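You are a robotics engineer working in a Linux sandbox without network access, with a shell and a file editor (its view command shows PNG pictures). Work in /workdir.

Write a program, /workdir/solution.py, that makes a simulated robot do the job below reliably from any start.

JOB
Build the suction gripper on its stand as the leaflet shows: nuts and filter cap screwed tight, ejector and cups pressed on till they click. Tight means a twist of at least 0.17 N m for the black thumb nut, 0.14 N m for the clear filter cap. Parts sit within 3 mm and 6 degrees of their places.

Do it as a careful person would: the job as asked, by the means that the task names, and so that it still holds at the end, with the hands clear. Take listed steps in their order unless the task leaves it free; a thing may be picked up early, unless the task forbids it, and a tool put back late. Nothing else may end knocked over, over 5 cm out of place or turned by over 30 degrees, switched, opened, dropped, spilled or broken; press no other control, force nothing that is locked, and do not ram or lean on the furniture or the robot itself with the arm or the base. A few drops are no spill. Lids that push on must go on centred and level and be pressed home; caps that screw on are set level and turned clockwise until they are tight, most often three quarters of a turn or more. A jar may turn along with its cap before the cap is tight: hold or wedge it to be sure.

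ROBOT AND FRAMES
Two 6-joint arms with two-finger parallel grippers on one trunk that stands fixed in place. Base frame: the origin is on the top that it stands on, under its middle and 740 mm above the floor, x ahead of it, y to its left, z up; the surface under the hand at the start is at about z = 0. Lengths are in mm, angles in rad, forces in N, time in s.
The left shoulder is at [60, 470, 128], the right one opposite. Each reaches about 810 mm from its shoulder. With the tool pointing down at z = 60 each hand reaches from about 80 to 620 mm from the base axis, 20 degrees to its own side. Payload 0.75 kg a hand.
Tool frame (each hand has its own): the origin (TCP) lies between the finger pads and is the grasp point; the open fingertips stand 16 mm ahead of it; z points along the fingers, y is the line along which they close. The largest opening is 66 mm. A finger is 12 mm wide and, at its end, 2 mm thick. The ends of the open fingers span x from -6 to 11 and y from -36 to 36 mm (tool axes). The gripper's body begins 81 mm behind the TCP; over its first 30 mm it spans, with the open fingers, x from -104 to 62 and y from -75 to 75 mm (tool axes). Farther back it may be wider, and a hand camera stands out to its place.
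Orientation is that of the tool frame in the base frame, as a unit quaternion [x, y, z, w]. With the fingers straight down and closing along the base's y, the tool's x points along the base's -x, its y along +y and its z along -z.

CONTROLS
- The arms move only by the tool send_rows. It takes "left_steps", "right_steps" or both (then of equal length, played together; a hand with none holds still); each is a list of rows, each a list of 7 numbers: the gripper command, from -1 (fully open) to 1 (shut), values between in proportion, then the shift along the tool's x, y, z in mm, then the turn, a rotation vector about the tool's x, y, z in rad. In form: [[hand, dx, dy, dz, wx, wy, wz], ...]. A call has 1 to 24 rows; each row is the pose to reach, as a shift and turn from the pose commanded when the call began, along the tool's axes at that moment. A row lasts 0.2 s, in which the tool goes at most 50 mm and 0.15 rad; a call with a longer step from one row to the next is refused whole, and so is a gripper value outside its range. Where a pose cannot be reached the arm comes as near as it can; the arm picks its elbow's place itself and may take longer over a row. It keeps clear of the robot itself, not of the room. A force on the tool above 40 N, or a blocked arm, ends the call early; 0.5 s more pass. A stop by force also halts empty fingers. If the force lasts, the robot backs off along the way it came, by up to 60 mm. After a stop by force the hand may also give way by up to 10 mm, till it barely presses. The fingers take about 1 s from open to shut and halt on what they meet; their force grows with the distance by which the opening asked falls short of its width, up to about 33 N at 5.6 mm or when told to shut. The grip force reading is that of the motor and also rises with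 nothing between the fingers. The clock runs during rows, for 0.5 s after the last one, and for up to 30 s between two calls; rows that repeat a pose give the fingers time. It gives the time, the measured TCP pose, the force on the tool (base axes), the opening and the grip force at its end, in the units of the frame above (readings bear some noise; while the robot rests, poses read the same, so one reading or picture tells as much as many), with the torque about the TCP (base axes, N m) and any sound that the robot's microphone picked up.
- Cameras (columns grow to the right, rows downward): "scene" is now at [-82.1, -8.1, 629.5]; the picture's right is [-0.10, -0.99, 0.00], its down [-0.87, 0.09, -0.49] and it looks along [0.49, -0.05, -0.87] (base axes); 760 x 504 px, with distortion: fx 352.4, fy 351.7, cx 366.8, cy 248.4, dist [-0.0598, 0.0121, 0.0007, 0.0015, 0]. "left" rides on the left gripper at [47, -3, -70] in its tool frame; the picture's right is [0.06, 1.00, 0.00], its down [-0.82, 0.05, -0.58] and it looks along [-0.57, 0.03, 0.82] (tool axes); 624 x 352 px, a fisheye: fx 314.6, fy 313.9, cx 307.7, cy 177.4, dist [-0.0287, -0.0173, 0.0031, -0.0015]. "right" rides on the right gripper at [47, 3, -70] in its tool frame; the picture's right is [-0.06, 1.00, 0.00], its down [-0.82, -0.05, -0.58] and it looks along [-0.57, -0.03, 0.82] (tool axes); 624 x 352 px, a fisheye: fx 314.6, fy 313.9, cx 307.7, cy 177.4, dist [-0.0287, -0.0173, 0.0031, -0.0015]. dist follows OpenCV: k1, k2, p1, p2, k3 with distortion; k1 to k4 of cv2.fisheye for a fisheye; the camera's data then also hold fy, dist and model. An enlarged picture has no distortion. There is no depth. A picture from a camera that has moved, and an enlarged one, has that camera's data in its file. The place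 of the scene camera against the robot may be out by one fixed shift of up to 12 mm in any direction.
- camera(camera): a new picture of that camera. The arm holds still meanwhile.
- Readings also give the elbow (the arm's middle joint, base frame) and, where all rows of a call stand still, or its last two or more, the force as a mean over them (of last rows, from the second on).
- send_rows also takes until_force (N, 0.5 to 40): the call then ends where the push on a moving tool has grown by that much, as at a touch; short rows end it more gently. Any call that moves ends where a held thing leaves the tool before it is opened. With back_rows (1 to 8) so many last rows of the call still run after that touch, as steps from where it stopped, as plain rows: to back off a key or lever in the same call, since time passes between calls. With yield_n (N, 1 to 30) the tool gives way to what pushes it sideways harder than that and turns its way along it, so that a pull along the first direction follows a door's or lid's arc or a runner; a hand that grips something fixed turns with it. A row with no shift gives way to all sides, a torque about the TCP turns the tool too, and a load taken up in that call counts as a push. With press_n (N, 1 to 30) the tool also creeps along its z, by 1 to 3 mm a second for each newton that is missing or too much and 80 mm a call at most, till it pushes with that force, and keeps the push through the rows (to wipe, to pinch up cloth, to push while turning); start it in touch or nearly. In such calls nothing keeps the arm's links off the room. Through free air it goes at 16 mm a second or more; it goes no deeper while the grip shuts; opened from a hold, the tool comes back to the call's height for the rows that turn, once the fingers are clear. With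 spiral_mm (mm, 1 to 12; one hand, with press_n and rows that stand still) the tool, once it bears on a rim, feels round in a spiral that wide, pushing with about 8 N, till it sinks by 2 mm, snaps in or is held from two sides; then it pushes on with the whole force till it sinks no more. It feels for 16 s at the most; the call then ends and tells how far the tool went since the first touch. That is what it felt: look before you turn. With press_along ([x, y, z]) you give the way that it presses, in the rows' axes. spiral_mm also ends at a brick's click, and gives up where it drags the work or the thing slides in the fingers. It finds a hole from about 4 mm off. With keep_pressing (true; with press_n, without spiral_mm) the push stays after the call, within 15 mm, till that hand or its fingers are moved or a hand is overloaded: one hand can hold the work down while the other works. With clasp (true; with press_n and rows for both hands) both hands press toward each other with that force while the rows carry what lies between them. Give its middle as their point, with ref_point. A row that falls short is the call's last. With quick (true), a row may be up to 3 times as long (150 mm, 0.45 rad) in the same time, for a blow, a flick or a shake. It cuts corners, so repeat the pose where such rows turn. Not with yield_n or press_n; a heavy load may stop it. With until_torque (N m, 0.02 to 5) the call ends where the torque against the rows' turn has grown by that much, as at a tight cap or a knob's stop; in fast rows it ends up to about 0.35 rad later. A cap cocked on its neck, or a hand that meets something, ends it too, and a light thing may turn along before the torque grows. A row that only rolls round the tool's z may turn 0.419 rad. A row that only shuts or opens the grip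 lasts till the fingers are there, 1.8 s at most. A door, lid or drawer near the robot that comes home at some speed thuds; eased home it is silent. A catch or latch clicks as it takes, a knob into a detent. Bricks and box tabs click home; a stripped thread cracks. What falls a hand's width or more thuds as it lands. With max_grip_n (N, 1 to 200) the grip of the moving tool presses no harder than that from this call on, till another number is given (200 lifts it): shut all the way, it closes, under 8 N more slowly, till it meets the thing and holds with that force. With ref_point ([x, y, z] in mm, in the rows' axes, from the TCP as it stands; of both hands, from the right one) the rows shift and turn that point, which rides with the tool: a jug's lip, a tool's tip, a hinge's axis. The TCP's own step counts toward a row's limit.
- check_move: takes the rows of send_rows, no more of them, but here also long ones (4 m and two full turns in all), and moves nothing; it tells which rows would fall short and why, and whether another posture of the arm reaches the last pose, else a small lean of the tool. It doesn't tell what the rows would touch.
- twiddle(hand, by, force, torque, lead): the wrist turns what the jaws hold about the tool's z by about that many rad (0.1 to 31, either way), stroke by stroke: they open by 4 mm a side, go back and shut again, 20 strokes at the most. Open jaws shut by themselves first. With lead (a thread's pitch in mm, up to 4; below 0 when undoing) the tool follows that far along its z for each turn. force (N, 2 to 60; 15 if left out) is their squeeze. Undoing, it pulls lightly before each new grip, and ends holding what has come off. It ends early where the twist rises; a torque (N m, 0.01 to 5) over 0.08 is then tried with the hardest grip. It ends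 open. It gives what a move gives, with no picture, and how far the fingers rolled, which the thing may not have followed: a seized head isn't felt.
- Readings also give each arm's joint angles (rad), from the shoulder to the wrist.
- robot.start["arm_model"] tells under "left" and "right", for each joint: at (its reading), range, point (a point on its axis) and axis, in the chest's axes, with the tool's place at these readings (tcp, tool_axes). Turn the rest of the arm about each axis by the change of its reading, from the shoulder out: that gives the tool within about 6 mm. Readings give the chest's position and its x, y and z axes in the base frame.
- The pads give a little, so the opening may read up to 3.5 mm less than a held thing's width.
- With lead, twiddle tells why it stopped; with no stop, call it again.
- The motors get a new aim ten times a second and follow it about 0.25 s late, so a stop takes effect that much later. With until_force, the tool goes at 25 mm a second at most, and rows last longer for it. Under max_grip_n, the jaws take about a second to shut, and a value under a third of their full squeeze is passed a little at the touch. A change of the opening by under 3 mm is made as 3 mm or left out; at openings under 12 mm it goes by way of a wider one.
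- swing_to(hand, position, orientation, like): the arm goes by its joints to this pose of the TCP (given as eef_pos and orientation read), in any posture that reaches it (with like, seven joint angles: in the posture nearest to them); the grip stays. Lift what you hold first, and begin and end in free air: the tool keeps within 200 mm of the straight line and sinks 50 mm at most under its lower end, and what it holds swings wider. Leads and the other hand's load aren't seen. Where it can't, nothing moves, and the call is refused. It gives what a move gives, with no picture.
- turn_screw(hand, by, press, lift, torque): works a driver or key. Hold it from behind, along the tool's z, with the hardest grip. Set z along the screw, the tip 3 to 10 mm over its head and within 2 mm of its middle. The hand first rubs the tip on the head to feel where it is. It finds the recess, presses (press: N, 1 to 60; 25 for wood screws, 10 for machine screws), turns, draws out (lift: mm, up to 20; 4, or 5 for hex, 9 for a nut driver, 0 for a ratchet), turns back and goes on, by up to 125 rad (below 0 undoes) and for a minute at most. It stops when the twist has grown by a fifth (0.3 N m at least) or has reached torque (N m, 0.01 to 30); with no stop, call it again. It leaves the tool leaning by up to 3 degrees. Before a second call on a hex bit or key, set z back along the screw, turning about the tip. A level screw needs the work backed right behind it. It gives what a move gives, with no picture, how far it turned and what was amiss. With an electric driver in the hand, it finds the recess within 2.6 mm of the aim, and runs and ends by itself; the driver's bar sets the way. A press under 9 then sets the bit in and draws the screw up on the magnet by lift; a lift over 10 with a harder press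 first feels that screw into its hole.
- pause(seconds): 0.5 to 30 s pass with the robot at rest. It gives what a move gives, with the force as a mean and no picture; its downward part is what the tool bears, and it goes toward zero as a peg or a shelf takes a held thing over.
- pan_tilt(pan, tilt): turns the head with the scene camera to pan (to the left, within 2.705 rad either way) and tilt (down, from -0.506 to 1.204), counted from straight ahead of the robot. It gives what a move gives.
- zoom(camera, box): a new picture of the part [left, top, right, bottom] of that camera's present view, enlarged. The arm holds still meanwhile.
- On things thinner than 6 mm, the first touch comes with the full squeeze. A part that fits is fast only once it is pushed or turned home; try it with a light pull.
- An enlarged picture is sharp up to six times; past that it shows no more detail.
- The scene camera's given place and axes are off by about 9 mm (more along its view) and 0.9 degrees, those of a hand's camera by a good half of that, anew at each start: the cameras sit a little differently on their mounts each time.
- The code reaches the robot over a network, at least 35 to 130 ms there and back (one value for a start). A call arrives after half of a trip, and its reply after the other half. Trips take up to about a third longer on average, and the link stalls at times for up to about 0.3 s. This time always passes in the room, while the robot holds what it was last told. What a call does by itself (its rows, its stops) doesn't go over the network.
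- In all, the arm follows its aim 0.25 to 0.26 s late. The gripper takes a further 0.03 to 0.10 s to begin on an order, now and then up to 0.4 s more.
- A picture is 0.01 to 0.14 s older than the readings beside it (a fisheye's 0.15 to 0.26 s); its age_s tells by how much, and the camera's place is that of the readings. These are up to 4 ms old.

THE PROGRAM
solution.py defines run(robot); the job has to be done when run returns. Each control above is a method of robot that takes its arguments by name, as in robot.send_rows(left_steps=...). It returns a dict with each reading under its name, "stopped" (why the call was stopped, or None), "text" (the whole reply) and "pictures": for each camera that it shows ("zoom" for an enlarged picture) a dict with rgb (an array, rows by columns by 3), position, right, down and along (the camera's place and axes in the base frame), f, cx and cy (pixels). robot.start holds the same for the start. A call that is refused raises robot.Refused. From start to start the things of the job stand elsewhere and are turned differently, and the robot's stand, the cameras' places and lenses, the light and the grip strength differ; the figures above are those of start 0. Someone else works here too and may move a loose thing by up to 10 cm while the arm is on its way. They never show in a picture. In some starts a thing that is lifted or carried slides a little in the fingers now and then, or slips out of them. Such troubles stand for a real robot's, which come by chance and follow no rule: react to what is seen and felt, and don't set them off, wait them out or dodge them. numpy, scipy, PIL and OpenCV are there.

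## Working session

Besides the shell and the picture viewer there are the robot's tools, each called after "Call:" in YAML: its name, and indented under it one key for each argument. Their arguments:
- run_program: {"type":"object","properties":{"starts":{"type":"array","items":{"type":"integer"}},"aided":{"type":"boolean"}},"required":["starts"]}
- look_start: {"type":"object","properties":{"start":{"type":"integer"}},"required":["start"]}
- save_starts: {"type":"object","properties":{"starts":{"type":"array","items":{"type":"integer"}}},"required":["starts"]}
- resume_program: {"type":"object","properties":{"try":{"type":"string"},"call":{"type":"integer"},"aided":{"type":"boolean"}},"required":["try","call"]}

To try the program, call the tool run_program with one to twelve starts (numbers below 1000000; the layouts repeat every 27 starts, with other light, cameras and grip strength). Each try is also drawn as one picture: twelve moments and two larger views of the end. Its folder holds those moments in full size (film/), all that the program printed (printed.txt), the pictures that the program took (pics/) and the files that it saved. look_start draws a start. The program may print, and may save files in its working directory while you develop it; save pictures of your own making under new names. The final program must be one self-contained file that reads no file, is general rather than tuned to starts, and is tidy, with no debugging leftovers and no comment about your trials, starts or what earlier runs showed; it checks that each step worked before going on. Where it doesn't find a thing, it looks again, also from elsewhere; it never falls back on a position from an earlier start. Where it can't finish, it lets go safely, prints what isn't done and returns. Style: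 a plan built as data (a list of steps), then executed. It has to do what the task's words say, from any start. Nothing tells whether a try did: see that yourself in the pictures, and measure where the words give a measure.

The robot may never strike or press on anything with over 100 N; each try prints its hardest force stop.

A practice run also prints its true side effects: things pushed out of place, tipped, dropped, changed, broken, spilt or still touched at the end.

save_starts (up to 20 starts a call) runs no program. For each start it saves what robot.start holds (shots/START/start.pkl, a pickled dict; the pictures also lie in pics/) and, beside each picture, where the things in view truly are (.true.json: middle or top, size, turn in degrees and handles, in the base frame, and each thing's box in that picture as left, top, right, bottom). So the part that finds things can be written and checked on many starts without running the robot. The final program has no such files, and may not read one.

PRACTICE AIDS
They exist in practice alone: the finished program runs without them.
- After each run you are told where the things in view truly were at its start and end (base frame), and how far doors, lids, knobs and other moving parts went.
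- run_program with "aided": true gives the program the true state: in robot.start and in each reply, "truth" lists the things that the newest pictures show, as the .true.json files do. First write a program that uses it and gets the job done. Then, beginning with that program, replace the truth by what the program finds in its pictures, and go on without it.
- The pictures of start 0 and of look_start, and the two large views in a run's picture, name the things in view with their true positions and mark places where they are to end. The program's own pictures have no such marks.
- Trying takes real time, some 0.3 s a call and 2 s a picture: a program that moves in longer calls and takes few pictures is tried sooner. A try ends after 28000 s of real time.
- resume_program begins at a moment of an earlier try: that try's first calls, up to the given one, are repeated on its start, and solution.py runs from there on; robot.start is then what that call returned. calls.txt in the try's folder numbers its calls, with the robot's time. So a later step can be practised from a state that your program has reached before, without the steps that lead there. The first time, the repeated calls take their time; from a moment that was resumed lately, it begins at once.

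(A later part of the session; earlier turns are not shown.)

View /workdir/runs/056_start159/film.png

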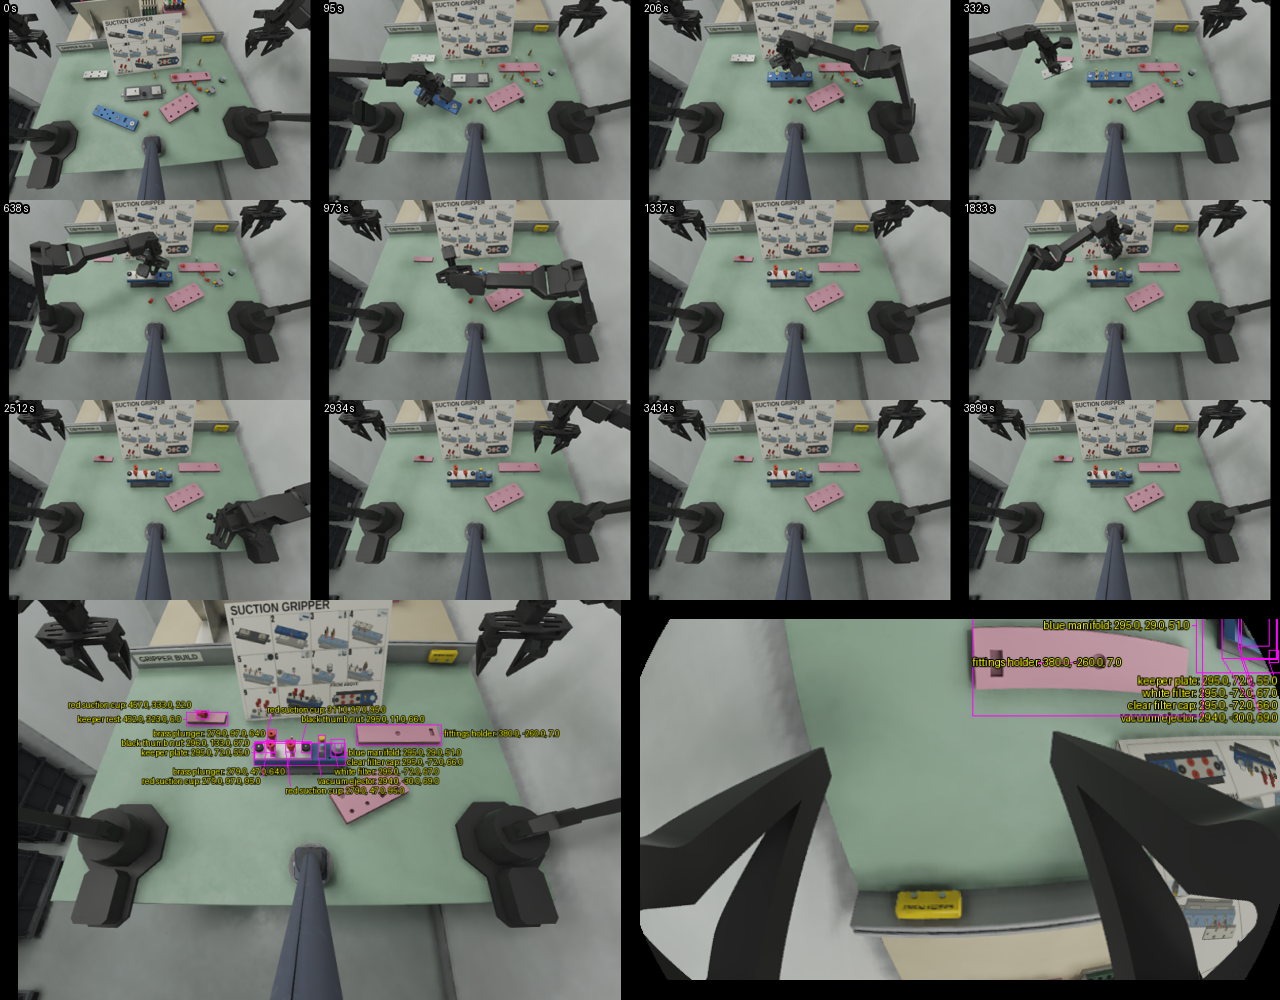

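```bash
cd /workdir && sed -n 420,1010p solution.py
```

```text
class View:
    """An enlarged (pinhole) picture, with the pose of its camera in the base frame and what rides with it."""

    def __init__(self, picture, pose, balance=(1.0, 1.0, 1.0)):
        self.rgb = picture["rgb"].astype(np.float32) * np.float32(balance)
        self.f, self.centre = picture["f"], np.array([picture["cx"], picture["cy"]])
        self.size = np.array(self.rgb.shape[1::-1])
        self.pose, self.riders = pose, []
        self.tone = cv2.GaussianBlur(np.sqrt(self.rgb + 4), (0, 0), 0.8)
        self.maps = {}

    @property
    def covers(self):
        return [Body(rider.shape, self.pose @ rider.pose) for rider in self.riders]

    def white_balance(self):
        """The gains that give the bench top its usual colour."""
        r, g, b = colours = np.log(self.rgb[::3, ::3].reshape(-1, 3).T + 6)
        green = (g - 0.6 * r - 0.4 * b > 0.04) & (b - r < 0.35) & (g > 4.2)
        return BENCH_COLOUR / (np.exp(np.median(colours[:, green], 1)) - 6) if green.mean() > 0.05 else np.ones(3)

    def project(self, points):
        local = apply(inverse(self.pose), points)
        return local[..., :2] / np.maximum(local[..., 2:], 1e-3) * self.f + self.centre

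    def rays(self, pixels):
        flat = (np.asarray(pixels, float) - self.centre) / self.f
        return np.concatenate([flat, np.ones_like(flat[..., :1])], -1) @ self.pose[:3, :3].T

    def on_level(self, pixels, z):
        rays = self.rays(pixels)
        return self.pose[:3, 3] + rays * (z - self.pose[2, 3]) / np.minimum(rays[..., 2:], -1e-3)

    def scale(self, point):
        """Pixels per mm at this point."""
        return self.f / max(apply(inverse(self.pose), point)[2], 20.0)

    def holds(self, pixels, margin=3):
        return ((pixels > margin) & (pixels < self.size - 1 - margin)).all(-1)

    def behind(self, points, body, depth=0.0):
        """Which points the body hides, if they lay deeper by so much along their lines of sight."""
        back, eye = inverse(body.pose), self.pose[:3, 3]
        return body.shape.hides(apply(back, points + depth * unit(points - eye)), apply(back, eye))

    def share_seen(self, body, others):
        """How much of the body lies in the picture, with nothing known in front of it."""
        points = apply(body.pose, body.shape.dots)
        seen = self.holds(self.project(points))
        for other in (*others, *self.covers):
            if other is not body and seen.any():
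                seen &= ~self.behind(points, other, -2.0)
        return seen.mean()

    def paint(self, name):
        """How much each pixel looks like this paint, from 0 to 1."""
        if "colour" not in self.maps:
            r, g, b = cv2.split(np.log(cv2.GaussianBlur(self.rgb, (0, 0), 1.0) + 6))
            self.maps["colour"] = r - g, b - g, (r + g + b) / 3 - np.log(BENCH_COLOUR.mean() + 6, dtype=np.float32)
        if name not in self.maps:
            self.maps[name] = np.clip(np.minimum.reduce(PAINT_TESTS[name](*self.maps["colour"])) + 0.5, 0, 1)
        return self.maps[name]

    def grain(self, blur):
        """The direction (as a doubled angle) and clarity of the edges round each pixel."""
        blur = 1.5 ** round(np.log(max(blur, 1)) / np.log(1.5))
        if "grain" not in self.maps:
            gx, gy = (cv2.Sobel(self.tone, cv2.CV_32F, a, 1 - a, scale=1 / 8) for a in (1, 0))
            xx, yy, xy = (cv2.transform(a * b, np.ones((1, 3))) for a, b in ((gx, gx), (gy, gy), (gx, gy)))
            self.maps["grain"] = np.dstack([xx - yy, 2 * xy]) / (xx + yy + 0.15 ** 2)[..., None]
        if blur not in self.maps:
            self.maps[blur] = cv2.GaussianBlur(self.maps["grain"], (0, 0), blur) * max(1, blur / 2)
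        return self.maps[blur]

    def edges(self, body, others=(), step=6.0):
        """The body's edges that this view should show: local points, pixels, outward normals, paints."""
        local_eye = apply(inverse(body.pose), self.pose[:3, 3])
        spacing = max(step / self.scale(body.middle), body.shape.radius / 90)
        points, tangents, outs, paints = body.shape.edges(local_eye, spacing)
        world = apply(body.pose, points)
        pixels = self.project(world)
        keep = np.flatnonzero(self.holds(pixels))
        keep = keep[~body.shape.hides((points + 0.25 * outs)[keep], local_eye)]
        lifted = apply(body.pose, points + 0.25 * outs)
        for other in (*others, *self.covers):
            if other is not body and len(keep):
                keep = keep[~self.behind(lifted[keep], other)]
        along = self.project(world[keep] + 0.1 * tangents[keep] @ body.pose[:3, :3].T) - pixels[keep]
        normals = unit(along[:, ::-1] * [1, -1])
        outward = ((self.project(lifted[keep]) - pixels[keep]) * normals).sum(1)
        return points[keep], pixels[keep], normals * np.where(outward < 0, -1, 1)[:, None], paints[keep]

    def sample(self, image, pixels):
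        return cv2.remap(image, pixels.astype(np.float32), None, cv2.INTER_LINEAR, borderMode=cv2.BORDER_REPLICATE)

    def steps_across(self, pixels, normals, reach):
        """The three clearest steps in tone along each normal: their offsets and strengths."""
        offsets = np.arange(-reach - 2, reach + 3.0)
        line = pixels[:, None] + offsets[:, None] * normals[:, None]
        aside = (normals[:, ::-1] * [1, -1])[:, None] * 1.3
        tones = sum(self.sample(self.tone, line + k * aside) for k in (-1, 0, 1)) / 3
        slope = np.linalg.norm(tones[:, 2:] - tones[:, :-2], axis=2) / 2
        before, middle, after = slope[:, :-2], slope[:, 1:-1], slope[:, 2:]
        peaks = np.where((middle >= before) & (middle > after), middle, 0)
        place = offsets[2:-2] + 0.5 * (before - after) / np.minimum(before - 2 * middle + after, -1e-6)
        best = np.argsort(-peaks, 1)[:, :3]
        strength = np.take_along_axis(peaks, best, 1)
        strength[(strength < FAINTEST_EDGE) | (strength < 0.25 * strength[:, :1])] = 0
        return np.take_along_axis(place, best, 1), strength


class Sketch:
    """The edges that one picture shows of a body, pinned to its shape, by which it can be followed."""

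    def __init__(self, view, body):
        points, pixels, normals, _ = view.edges(body, step=3.0)
        places, strengths = view.steps_across(pixels, normals, 3) if len(points) else np.zeros((2, 0, 1))
        relative, clear = inverse(view.pose) @ body.pose, strengths[:, 0] > 0.2
        outs, tangents = (flat @ relative[:2, :3] for flat in (normals, normals[:, ::-1] * [1, -1]))
        points = points + outs * places[:, :1] * apply(relative, points)[:, 2:] / view.f
        self.marks = points[clear], tangents[clear], outs[clear], np.zeros(clear.sum(), int)
        self.middle, self.radius = body.shape.middle, body.shape.radius
        self.score = max(score(view, Body(self, body.pose)), 0.2)

    def edges(self, eye, step):
        return self.marks

    @staticmethod
    def hides(points, eye):
        return np.zeros(len(points), bool)


def stiffness(spread):
    """Information matrix of independent spreads (mm, mm, mm, degrees, degrees, degrees)."""
    return np.diag(1 / (np.array(spread, float) * [1, 1, 1, DEGREE, DEGREE, DEGREE]) ** 2)


def fit(views, bodies, free, others=(), reaches=(10, 5, 3), anchors=None):
    """Move the free bodies and views until the bodies' edges lie on the edges in the pictures.

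    free maps a body or view to the information matrix, along its own axes, that ties it to its anchor, or else
    to its present pose. Returns the joint information matrix.
    """
    movers = list(free)
    anchors = [(anchors or {}).get(mover, mover.pose) for mover in movers]
    prior = block_diag(*free.values())
    information = prior
    for reach in reaches:
        marks = []
        for view in views:
            for body in bodies:
                points, pixels, normals, _ = view.edges(body, (*bodies, *others))
                if len(points):
                    places, strengths = view.steps_across(pixels, normals, reach)
                    levels = (pixels * normals).sum(1)[:, None] + places
                    marks.append((view, body, points, normals, levels, strengths))
        for width in np.geomspace(reach * 1.3, max(reach * 0.45, 1.4), 5):
            information = prior.copy()
            pull = prior @ np.concatenate([offset(m.pose, a) for m, a in zip(movers, anchors)])
            for view, body, points, normals, levels, strengths in marks:
                relative = inverse(view.pose) @ body.pose
                local = apply(relative, points)
                flat = local[:, :2] / local[:, 2:]
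                misses = ((flat * view.f + view.centre) * normals).sum(1)[:, None] - levels
                trust = np.clip(1 - (misses / width) ** 2, 0, 1) ** 2 * np.minimum(strengths / 0.35, 1)
                pick = trust.argmax(1)[:, None]
                miss, weight = (np.take_along_axis(v, pick, 1)[:, 0] for v in (misses, trust))
                slope = np.c_[normals, -(normals * flat).sum(1)] * view.f / local[:, 2:]
                rows = np.zeros((len(points), 6 * len(movers)))
                if body in free:
                    own, k = slope @ relative[:3, :3], 6 * movers.index(body)
                    rows[:, k:k + 6] = np.c_[own, np.cross(points, own)]
                if view in free:
                    k = 6 * movers.index(view)
                    rows[:, k:k + 6] = -np.c_[slope, np.cross(local, slope)]
                weight = weight / (0.35 * width) ** 2 * min(1, 80 / max(weight.sum(), 1))
                information += rows.T @ (rows * weight[:, None])
                pull += rows.T @ (miss * weight)
            step = -np.linalg.solve(information, pull)
            for k, mover in enumerate(movers):
                mover.pose = nudged(mover.pose, step[6 * k:6 * k + 6])
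    return information


def camera_pose(picture):
    axes = np.c_[picture["right"], picture["down"], picture["along"]]
    return frame(Rotation.from_matrix(axes).as_matrix(), picture["position"])


def stitched(pictures):
    """One picture made of enlargements from a camera that stood still."""
    f = np.mean([picture["f"] for picture in pictures])
    spans = np.array([(np.array([(0, 0), p["rgb"].shape[1::-1]]) - [p["cx"], p["cy"]]) * f / p["f"] for p in pictures])
    low = spans[:, 0].min(0)
    width, height = (spans[:, 1].max(0) - low).astype(int)
    canvas = np.zeros((height, width, 3), np.uint8)
    for picture, (corner, _) in zip(pictures, spans):
        placing = np.c_[np.eye(2) * f / picture["f"], corner - low]
        cv2.warpAffine(picture["rgb"], placing, (width, height), canvas, cv2.INTER_LINEAR, cv2.BORDER_TRANSPARENT)
    return dict(pictures[0], rgb=canvas, f=f, cx=-low[0], cy=-low[1])


def agreement(view, bodies, moves, blur, others=()):
    """For each rigid move of the bodies, how well their edges and paints agree with the picture (1 is perfect)."""
    marks = [view.edges(body, (*bodies, *others)) for body in bodies]
    points = np.vstack([apply(body.pose, mark[0]) for body, mark in zip(bodies, marks)])
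    normals, paints = (np.concatenate([mark[k] for mark in marks]) for k in (2, 3))
    if len(points) < 4:
        return np.zeros(len(moves))
    points, normals, scores = points.astype(np.float32), normals.astype(np.float32), []
    weights = np.c_[normals[:, 0] ** 2 - normals[:, 1] ** 2, 2 * normals[:, 0] * normals[:, 1]]
    for seen in np.array_split((inverse(view.pose) @ moves).astype(np.float32), len(moves) // 400 + 1):
        local = points @ seen[:, :3, :3].transpose(0, 2, 1) + seen[:, None, :3, 3]
        pixels = local[..., :2] / np.maximum(local[..., 2:], 1) * np.float32(view.f) + view.centre.astype(np.float32)
        lines = (np.einsum("mpk,pk->mp", view.sample(view.grain(blur), pixels), weights) * view.holds(pixels)).sum(1)
        contrast = 0
        for paint in set(paints) - {0}:
            edge, out = pixels[:, paints == paint], normals[paints == paint] * np.float32(1.5 + blur)
            inside, outside = (view.sample(view.paint(PAINTS[paint]), edge + way * out) for way in (-1, 1))
            contrast = contrast + (inside - 0.7 * outside).sum(1)
        scores.append(0.6 * lines / (len(points) + 6) + 0.5 * contrast / ((paints > 0).sum() + 4))
    return np.concatenate(scores)


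def score(view, body, others=()):
    return float(agreement(view, [body], np.eye(4)[None], np.clip(0.5 * view.scale(body.middle), 1, 1.5), others)[0])


def shifts(reach, step):
    """Moves that cover a level disc."""
    marks = np.arange(-round(reach / step), round(reach / step) + 1) * step
    return np.array([shift(x, y) for x in marks for y in marks if np.hypot(x, y) <= reach + step / 2])


def tied(body, spread, axes=np.eye(3)):
    """The information matrix for a body whose middle may shift and turn by these spreads along the given axes."""
    turn = axes.T @ body.pose[:3, :3]
    lever = np.cross(np.eye(3), body.shape.middle).T
    motion = np.block([[turn, turn @ lever], [0 * turn, turn]])
    return motion.T @ stiffness(spread) @ motion


def locate(view, bodies, mover, information, others=(), loose=()):
    """Find the pose of the mover, which is the view or the one body, within the spread that its information allows.

    Loose bodies may give a little meanwhile. Returns the bodies' agreement there, and the information then.
    """
    start, root = mover.pose, np.linalg.cholesky(np.linalg.inv(information))
    middles = np.array([body.middle for body in bodies])
    depth = max(np.linalg.norm(middles - view.pose[:3, 3], axis=1).min(), 80)
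    lever = depth if mover is view else mover.shape.radius
    spread = np.linalg.norm(root * np.repeat([1, lever], 3)[:, None]) * view.f / depth / 1.5
    best, share = np.zeros(6), 1.3
    while share * spread > 2.5:
        draws = best + share * DRAWS[:3000 if share > 1 and spread > 10 else 900]
        steps = draws @ root.T
        nudges = np.tile(np.eye(4), (len(steps), 1, 1))
        nudges[:, :3, :3], nudges[:, :3, 3] = Rotation.from_rotvec(steps[:, 3:]).as_matrix(), steps[:, :3]
        moves = mover.pose @ np.linalg.inv(start @ nudges) if mover is view else start @ nudges @ inverse(mover.pose)
        scores = agreement(view, bodies, moves, np.clip(share * spread / 4, 1.5, 8), others)
        choice = (scores - 0.003 * (draws ** 2).sum(1)).argmax()
        best, mover.pose, share = draws[choice], start @ nudges[choice], share * 0.42
    kept = {body: body.pose for body in loose}
    free = {mover: information} | {body: tied(body, (0.8, 0.8, 0.2, 0.05, 0.05, 0.25)) for body in loose}
    known = fit([view], bodies, free, others, (6, 4, 2), {mover: start})
    result = float(agreement(view, bodies, np.eye(4)[None], 1.5, others)[0])
    for body, pose in kept.items():
        body.pose = pose
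    return result, np.linalg.inv(np.linalg.inv(known)[:6, :6])


def pursue(view, body, spreads, axes, others, enough):
    """Fit a body that is about where it is thought to be, within ever wider spreads till its score is enough."""
< truncated lines 275-324 >
...ROUND else round(spin / step) * step))

    def squared(self, pose):
        """A pose that looks the same; a round thing's y axis is made level."""
        side = np.cross(UP, pose[:3, 2]) if abs(pose[2, 2]) < 0.995 else np.array([0.0, 1.0, 0.0])
        return self.like(pose, frame(swing(pose[:3, 1], unit(side)) @ pose[:3, :3])) if self.folds == ROUND else pose


def tipped(*degrees):
    return [rot_x(angle * DEGREE) for angle in degrees]


def toppled(*degrees):
    return [rot_y(angle * DEGREE) for angle in degrees]


KINDS = {kind.name: kind for kind in (
    Kind("leaflet", LEAFLET, "grey", (420, 40), (0, 20, 0)),
    Kind("manifold", MANIFOLD, "blue", (242, 62), (0, 0, 12), leans=tipped(0)),
    Kind("stand", STAND, "grey", (215, 94), (0, 0, 7)),
    Kind("wide tray", WIDE_TRAY, "pink", (192, 98), (0, 0, 10)),
    Kind("long tray", LONG_TRAY, "pink", (242, 66), (0, 0, 8)),
    Kind("keeper", KEEPER, "light", (148, 52), (0, 0, 8), leans=tipped(0), folds=2, lift=12),
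    Kind("ejector", EJECTOR, "yellow", (14, 14), (0, 9.7, 47), 1, toppled(90, -90, 0), tipped(90, -90),
         tipped(25, -25) + toppled(28, -28, 65, -65, 115, -115)),
    Kind("cup", CUP, "red", (20, 20), (0, 0, 15), 4, tipped(0, 88, 180), (), tipped(60, 120), ROUND),
    Kind("plunger", PLUNGER, "yellow", (14, 14), (0, 0, 15), 4, tipped(0), tipped(96),
         tipped(30, 55, 78, 114, 135), ROUND),
    Kind("cap", CAP, "grey", (32, 32), (0, 0, 20), 1, tipped(0), tipped(92, 180), (), ROUND),
    Kind("nut", NUT, "dark", (20, 20), (0, 0, 10), 2, tipped(0, 90, 180), (), tipped(45), ROUND),
    Kind("filter", FILTER, "light", (14, 14), (0, 0, 17), 1, tipped(0), tipped(90), (), ROUND))}


class Thing(Body):
    def __init__(self, kind, pose):
        super().__init__(kind.shape, pose)
        self.kind, self.origin, self.score, self.fitted, self.lost = kind, pose, 0.0, False, False


class Relief:
    """The height of what stands on the bench, cell by cell."""

    CELL, CORNER, SIZE = 2.0, np.array([-260.0, -760.0]), (540, 760)

    def __init__(self, bodies):
        heights = np.zeros(self.SIZE, np.float32)
        for body in bodies:
            skin = body.skin
            np.maximum.at(heights, self.cells(skin), skin[:, 2].astype(np.float32))
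        self.widened = {0: cv2.morphologyEx(heights, cv2.MORPH_CLOSE, np.ones((3, 3), np.uint8))}

    def cells(self, points):
        cells = ((points[..., :2] - self.CORNER) / self.CELL + 0.5).astype(int)
        return tuple(np.clip(cells[..., k], 0, size - 1) for k, size in enumerate(self.SIZE))

    def grown(self, margin):
        """The greatest height within the margin of each cell; a margin below 0 gives the least."""
        if margin not in self.widened:
            size = 2 * round(abs(margin) / self.CELL) + 1
            disc = cv2.getStructuringElement(cv2.MORPH_ELLIPSE if size < 30 else cv2.MORPH_RECT, (size, size))
            self.widened[margin] = (cv2.dilate if margin > 0 else cv2.erode)(self.widened[0], disc)
        return self.widened[margin]

    def at(self, points, margin=0):
        return self.grown(margin)[self.cells(points)]


def level_grid(middle, reach, cell):
    marks = np.arange(-reach, reach + cell / 2, cell)
    return np.stack(np.meshgrid(marks + middle[0], marks + middle[1], middle[2:], indexing="ij"), -1)[:, :, 0]


def patches(view, kind, middle, reach):
    """Where the picture shows a patch of the kind's paint and size: points and headings, the clearest first."""
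    cell = 2.0 if kind.small else 4.0
    grid = level_grid((*middle[:2], kind.mark[2] + kind.lift), reach, cell)
    pixels = view.project(grid)
    paint = view.sample(view.paint(kind.paint), pixels) * view.holds(pixels)
    inner, outer = (tuple(((kind.patch[::-1] + rim) / cell / 2).astype(int) * 2 + 1) for rim in (-2, 6 * cell))
    share, size, found = np.prod(inner) / np.prod(outer), len(grid), []
    for yaw in (0,) if kind.small else range(0, 180, 3):
        turning = cv2.getRotationMatrix2D(((size - 1) / 2,) * 2, -yaw, 1)
        turned = cv2.warpAffine(paint, turning, (size, size))
        inside = cv2.blur(turned, inner)
        contrast = inside - 0.85 * (cv2.blur(turned, outer) - share * inside) / (1 - share)
        peaks = (contrast > 0.22) & (contrast >= cv2.dilate(contrast, np.ones((9, 9))))
        for row, column in np.argwhere(peaks):
            point = grid[size // 2, size // 2] + rot_z(yaw * DEGREE) @ (grid[row, column] - grid[size // 2, size // 2])
            found.append((contrast[row, column], point, yaw * DEGREE))
    return [(point, yaw) for _, point, yaw in sorted(found, key=lambda entry: -entry[0])]


class Bench:
    """Everything known about the bench and what stands on it."""

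    def __init__(self):
        self.fixtures = [Body(ARM_BASE, shift(*shoulder[:2])) for shoulder in SHOULDERS.values()]
        self.fixtures.append(Body(MAST, np.eye(4)))
        self.things, self.low, self.high = [], Relief.CORNER, np.array([800.0, 750.0])
        self.mistakes, self.leads = [], []

    def bodies(self, without=()):
        return [body for body in self.fixtures + self.things if body not in without]

    def named(self, name):
        return [thing for thing in self.things if thing.kind.name == name]

    def loose(self, name):
        return [thing for thing in self.named(name) if not thing.fitted]

    def beside(self, things):
        """The loose small parts that may keep the fingers from any of these things."""
        return [other for other in self.things if other.kind.small and not other.fitted and other not in things
                and any(np.linalg.norm(thing.skin - other.middle, axis=1).min() < 45 for thing in things)]

    def landmarks(self):
        return [thing for thing in self.things if not thing.kind.small and thing.kind.name != "leaflet"]

    def relief(self, without=()):
        """The relief of all that is known and of the room that the arms keep clear, with a wall and a backboard."""
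        relief = Relief(self.bodies(without) + [Body(ARM_GUARD, base.pose) for base in self.fixtures[:2]])
        far, right = relief.cells(np.array([self.high[0], self.low[1]]))
        relief.widened[0][far:], relief.widened[0][:, :right] = BACKBOARD, 2000
        return relief

    def trace(self, view):
        """Take the edges of the bench top from a picture of all of it."""
        grid = level_grid((300, 0, 0), 760, 4)
        pixels = view.project(grid)
        green = (view.sample(view.paint("bench"), pixels) > 0.6) & view.holds(pixels)
        green = cv2.morphologyEx(green.astype(np.uint8), cv2.MORPH_OPEN, np.ones((7, 7), np.uint8))
        _, labels, sizes, _ = cv2.connectedComponentsWithStats(cv2.dilate(green, np.ones((25, 25), np.uint8)))
        top = grid[(green > 0) & (labels == 1 + sizes[1:, cv2.CC_STAT_AREA].argmax())][:, :2]
        self.low, self.high = top.min(0), top.max(0)

    def inset(self, points):
        """How far points lie inside the bench's edges."""
        return np.minimum(points[..., :2] - self.low, self.high - points[..., :2]).min(-1)

    def candidates(self, view, kind, known, middle=(280, 0), reach=680, rare=False):
        """Things of this kind that the picture may show among the known bodies, each with its score."""
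        slabs = [body for body in known if isinstance(body, Thing) and not body.kind.small]
        ground = Relief(slabs)
        tops = {round(body.pose[2, 3] + solid.corners[:, 2].max()) for body in slabs
                for solid in body.shape.solids if isinstance(solid, Prism)}
        levels = sorted(top for top in tops | {0} if top < 70) if kind.small or rare else [kind.lift]
        screens = [body for body in (*known, *view.covers) if body not in slabs or body.kind.name == "leaflet"]
        found, tried, wanted = [], [], kind.count - sum(body in known for body in self.named(kind.name))
        for point, yaw in patches(view, kind, middle, reach):
            if len(tried) > (24 if kind.small else 8) or sum(thing.score > GOOD_SCORE for thing in found) >= wanted:
                break
            if (self.inset(point) < (3 if kind.small else 50)
                    or any(norm(point - other) < 0.6 * kind.patch[1] for other in tried)
                    or any(view.behind(point[None], body, 40 * kind.small)[0] for body in screens)):
                continue
            tried.append(point)
            near = [body for body in known if norm(body.middle - point) < body.shape.radius + kind.shape.radius + 90]
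            guesses = []
            for rest, level in itertools.product(kind.odd + kind.leans if rare else kind.rests, levels):
                mark = view.on_level(view.project(point), level + apply(rest, kind.mark)[2])
                if (kind.small or rare) and not ground.at(mark, -14) - 2 < level < ground.at(mark, 14) + 2:
                    continue
                turns = (kind.turned(rest, 300 / kind.shape.radius) if kind.small
                         else [frame(rot_z(yaw + flip)) for flip in (0, np.pi)])
                poses = [shift(*(mark - apply(turn, kind.mark))) @ turn for turn in turns]
                guesses.append(self.best_guess(view, kind, poses, near))
                guesses[-1].score -= self.misfit(guesses[-1], ground) / 2
            guesses = [self.polished(view, guess, near, ground, rare)
                       for guess in sorted(guesses, key=lambda guess: -guess.score)[:4]
                       if guess.score > 0.27 - 0.05 * rare]
            if guesses:
                found.append(max(guesses, key=lambda guess: guess.score))
                screens += [found[-1]] * (found[-1].score > GOOD_SCORE)
        return found

    def polished(self, view, thing, near, ground, rare):
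        """The guess, fitted to the picture and scored anew."""
        kind = thing.kind
        leaning = rare and not (kind.small and kind.steady(thing.pose))
        lift, lean = (kind.shape.radius / 14, 8) if leaning else (0.05, 0.05)
        if rare and kind.small:
            locate(view, [thing], thing, tied(thing, (2, 2, lift / 2, lean / 2, lean / 2, 5)), near)
        fit([view], [thing], {thing: tied(thing, (4, 4, lift, lean, lean, 10))}, near, (7, 4, 2))
        thing.score = score(view, thing, near) - 0.02 * rare - 0.05 * leaning - self.misfit(thing, ground)
        return thing

    @staticmethod
    def best_guess(view, kind, poses, near):
        scale, step = view.scale(poses[0][:3, 3]), 2.0 if kind.small else 3.0
        moves, best = shifts(8 * step, step), Thing(kind, poses[0])
        for pose in poses:
            scores = agreement(view, [Body(kind.shape, pose)], moves, 0.6 * step * scale, near)
            if scores.max() > best.score:
                best.pose, best.score = moves[scores.argmax()] @ pose, scores.max()
        return best

    @staticmethod
    def misfit(thing, ground):
        """A penalty for sinking into what is known, or for floating beside it."""
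        skin = thing.skin
        sunk = (ground.at(skin, -2) - skin[:, 2]).max()
        afloat = skin[:, 2].min() - ground.at(thing.middle, 4) if thing.kind.small else 0
        return float(np.clip(max(sunk, afloat) - 2.5, 0, 6) * 0.04)

    def lacks(self, kind):
        return len(self.named(kind.name)) < kind.count

    def mistrust(self, thing):
        """Note that a closer look, or the fingers, didn't find this thing as it was thought to be."""
        self.mistakes.append(Thing(thing.kind, thing.pose))

    def credit(self, thing):
        """The thing's score, less something for each time that its like was seen at this place by mistake."""
        return thing.score - 0.08 * sum(other.kind is thing.kind and norm(other.middle - thing.middle) < 12
                                        for other in self.mistakes)

    def add_best(self, view, candidates, hinted):
        """Take in the best candidates that overlap nothing, up to each kind's count; faint ones are kept as leads."""
        for thing in sorted(candidates + hinted, key=self.credit, reverse=True):
            peers = [other for other in self.things if other.kind.small == thing.kind.small
                     and not (thing in hinted and other.fitted and other.kind is not thing.kind)]
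            taken = any(overlap(view, thing, other) or other.fitted and overlap(view, other, thing) for other in peers)
            if self.credit(thing) > FAINT_SCORE and self.lacks(thing.kind) and not taken:
                (self.things if self.credit(thing) > FAIR_SCORE else self.leads).append(thing)

    def borne_out(self, view, hints):
        """Things that the picture may show right where these guesses are, each with its score."""
        known, found = self.bodies(), []
        for hint in hints:
            if self.lacks(hint.kind) and view.share_seen(hint, known) > 0.3:
                thing = Thing(hint.kind, hint.pose)
                thing.score = pursue(view, thing, [(1.5, 1.5, 3, 1, 1, 1), hint.kind.leaning], np.eye(3), known, 0.8)
                found += [thing] * (norm(gap(thing.pose, hint.pose)[:2]) < 7)
        return found

    def find(self, view, kinds, hints=(), **region):
        """Take in the missing things of these kinds that the picture shows; large ones first, unlikely ones last."""
        groups = [[kind] for kind in kinds if not kind.small] + [[kind for kind in kinds if kind.small]]
        hinted = self.borne_out(view, hints)
        for group, rare in itertools.product(groups, (False, True)):
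            found = [thing for kind in group if self.lacks(kind)
                     for thing in self.candidates(view, kind, self.bodies(), rare=rare, **region)]
            self.add_best(view, found, [thing for thing in hinted
                                        if thing.kind in group and (self.credit(thing) < GOOD_SCORE) == rare])

    def update(self, view, hints):
        """Drop the loose things that are gone from their places, and find them again."""
        self.things, self.leads = [thing for thing in self.things if not thing.lost], []
        known = self.bodies()
        self.things = [thing for thing in self.things
                       if thing.fitted or score(view, thing, known) > GOOD_SCORE or view.share_seen(thing, known) < 0.4]
        self.find(view, KINDS.values(), hints)


def overlap(view, thing, other):
    """Whether the picture shows the thing's mark, or most of it, in the same place as the other."""
    shared = view.behind(apply(thing.pose, np.vstack([thing.kind.mark, thing.shape.dots])), other, 80)
    return shared[0] or shared.mean() > 0.5


# ---------------------------------------------------------------- arms

UPPER_ARM, UPPER_ARM_BEND = np.hypot(59.55, 300), np.arctan2(59.55, 300)
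FOREARM, WRIST_TO_TCP = 300.0, 199.75
WIDEST, FINGERTIPS = 66.0, 16.0
SHOULDERS = {"left": np.array([60.0, 470.0, 128.0]), "right": np.array([60.0, -470.0, 128.0])}
READING_SIGNS = {"left": np.array([-1, 1, 1, -1, 1, -1]), "right": np.ones(6)}
JOINTS_LOW = np.array([-2.9, -1.6, 0.3, -2.2, 0.25, -2.9])
```

```bash
cd /workdir && sed -n 692,746p solution.py; cat tools/near.py; ls tools
```

```text
def pursue(view, body, spreads, axes, others, enough):
    """Fit a body that is about where it is thought to be, within ever wider spreads till its score is enough."""
    start, tries = body.pose, []
    for spread in spreads:
        body.pose = start
        result, _ = locate(view, [body], body, tied(body, spread, axes), others)
        tries.append((result - 0.08 * enough * len(tries), result, body.pose))
        if result > enough:
            break
    _, result, body.pose = max(tries, key=lambda entry: entry[0])
    return result


# ---------------------------------------------------------------- kinds of things, and finding them

ROUND = 24
FAINT_SCORE, POOR_SCORE, FAIR_SCORE, GOOD_SCORE = 0.25, 0.34, 0.45, 0.58
BACKBOARD = 130


class Kind:
    """A kind of thing: its shape, the patch of paint that gives it away, and the ways in which it may lie.

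    These are its usual rests on a level top, its odd ones, and its leans against something else.
    """

    def __init__(self, name, shape, paint, patch, mark, count=1, rests=(np.eye(3),), odd=(), leans=(), folds=1, lift=0):
        self.name, self.shape, self.count, self.folds, self.lift = name, shape, count, folds, lift
        self.paint, self.patch, self.mark = paint, np.array(patch), np.array(mark, float)
        self.small, self.soft = shape.radius < 50, shape is CUP
        self.rests, self.odd, self.leans = ([self.resting(turn) for turn in turns] for turns in (rests, odd, leans))
        self.leaning = (5, 5, 6, *[min(350 / shape.radius, 12)] * 3)

    def resting(self, turn):
        """The pose with this turn that has its lowest point at z = 0 and its middle over the origin."""
        middle = turn @ self.shape.middle
        return frame(turn, (-middle[0], -middle[1], -(self.shape.skin @ turn[2]).min()))

    def steady(self, pose):
        """Whether a level top alone would hold it so."""
        return any(abs(tilt_of(pose) - tilt_of(rest)) < 4 * DEGREE for rest in self.rests + self.odd)

    def turned(self, rest, step):
        """The rest in all the headings that can be told apart."""
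        folds = self.folds if abs(rest[2, 2]) > 0.99 else 1
        return [frame(rot_z(yaw * DEGREE)) @ rest for yaw in np.arange(0, 360 / folds, step)]

    def like(self, pose, other):
        """Of the poses that look the same as this one, the nearest to the other."""
        turn = pose[:3, :3].T @ other[:3, :3]
        spin, step = np.arctan2(turn[1, 0] - turn[0, 1], turn[0, 0] + turn[1, 1]), 2 * np.pi / self.folds
        return pose @ frame(rot_z(spin if self.folds == ROUND else round(spin / step) * step))

    def squared(self, pose):
        """A pose that looks the same; a round thing's y axis is made level."""
# near.py RUN t0 t1 : hand pictures in this time span
import glob,json,os,sys
d='/workdir/runs/'+sys.argv[1]; calls=[l.split() for l in open(d+'/calls.txt')]
z=[c for c in calls if c[3]=='zoom']
fs=sorted((f for f in glob.glob(d+'/pics/*zoom.json')),key=lambda f:int(os.path.basename(f).split('_')[0]))
last=None
for c,f in zip(z,fs):
    j=json.load(open(f))
    if len(sys.argv)<3:
        if j['position'][2]>500 and not last: print('survey at',c[0],c[1])
        last=j['position'][2]>500
    elif float(sys.argv[2])<=float(c[1])<=float(sys.argv[3]) and j['position'][2]<500: print(f[:-4]+'png')
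a1.py
a2.py
a3.py
c1.pkl
c1.py
c2.py
cups.py
ed.py
f1.py
f2.py
f3.py
g1.py
g2.py
j1.py
lf.py
lg.sh
lib.py
m1.py
m2.pkl
m2.py
m3.py
m4.py
m5.py
m6.py
m7.py
m8.py
m9.py
measure.py
mklooks.py
mont.py
near.py
p1.py
rec.py
replay.py
rr.py
scene.py
st.py
truth.py
unused.py
v1.py
v2.py
v3.py
v4.py
v5.py
```

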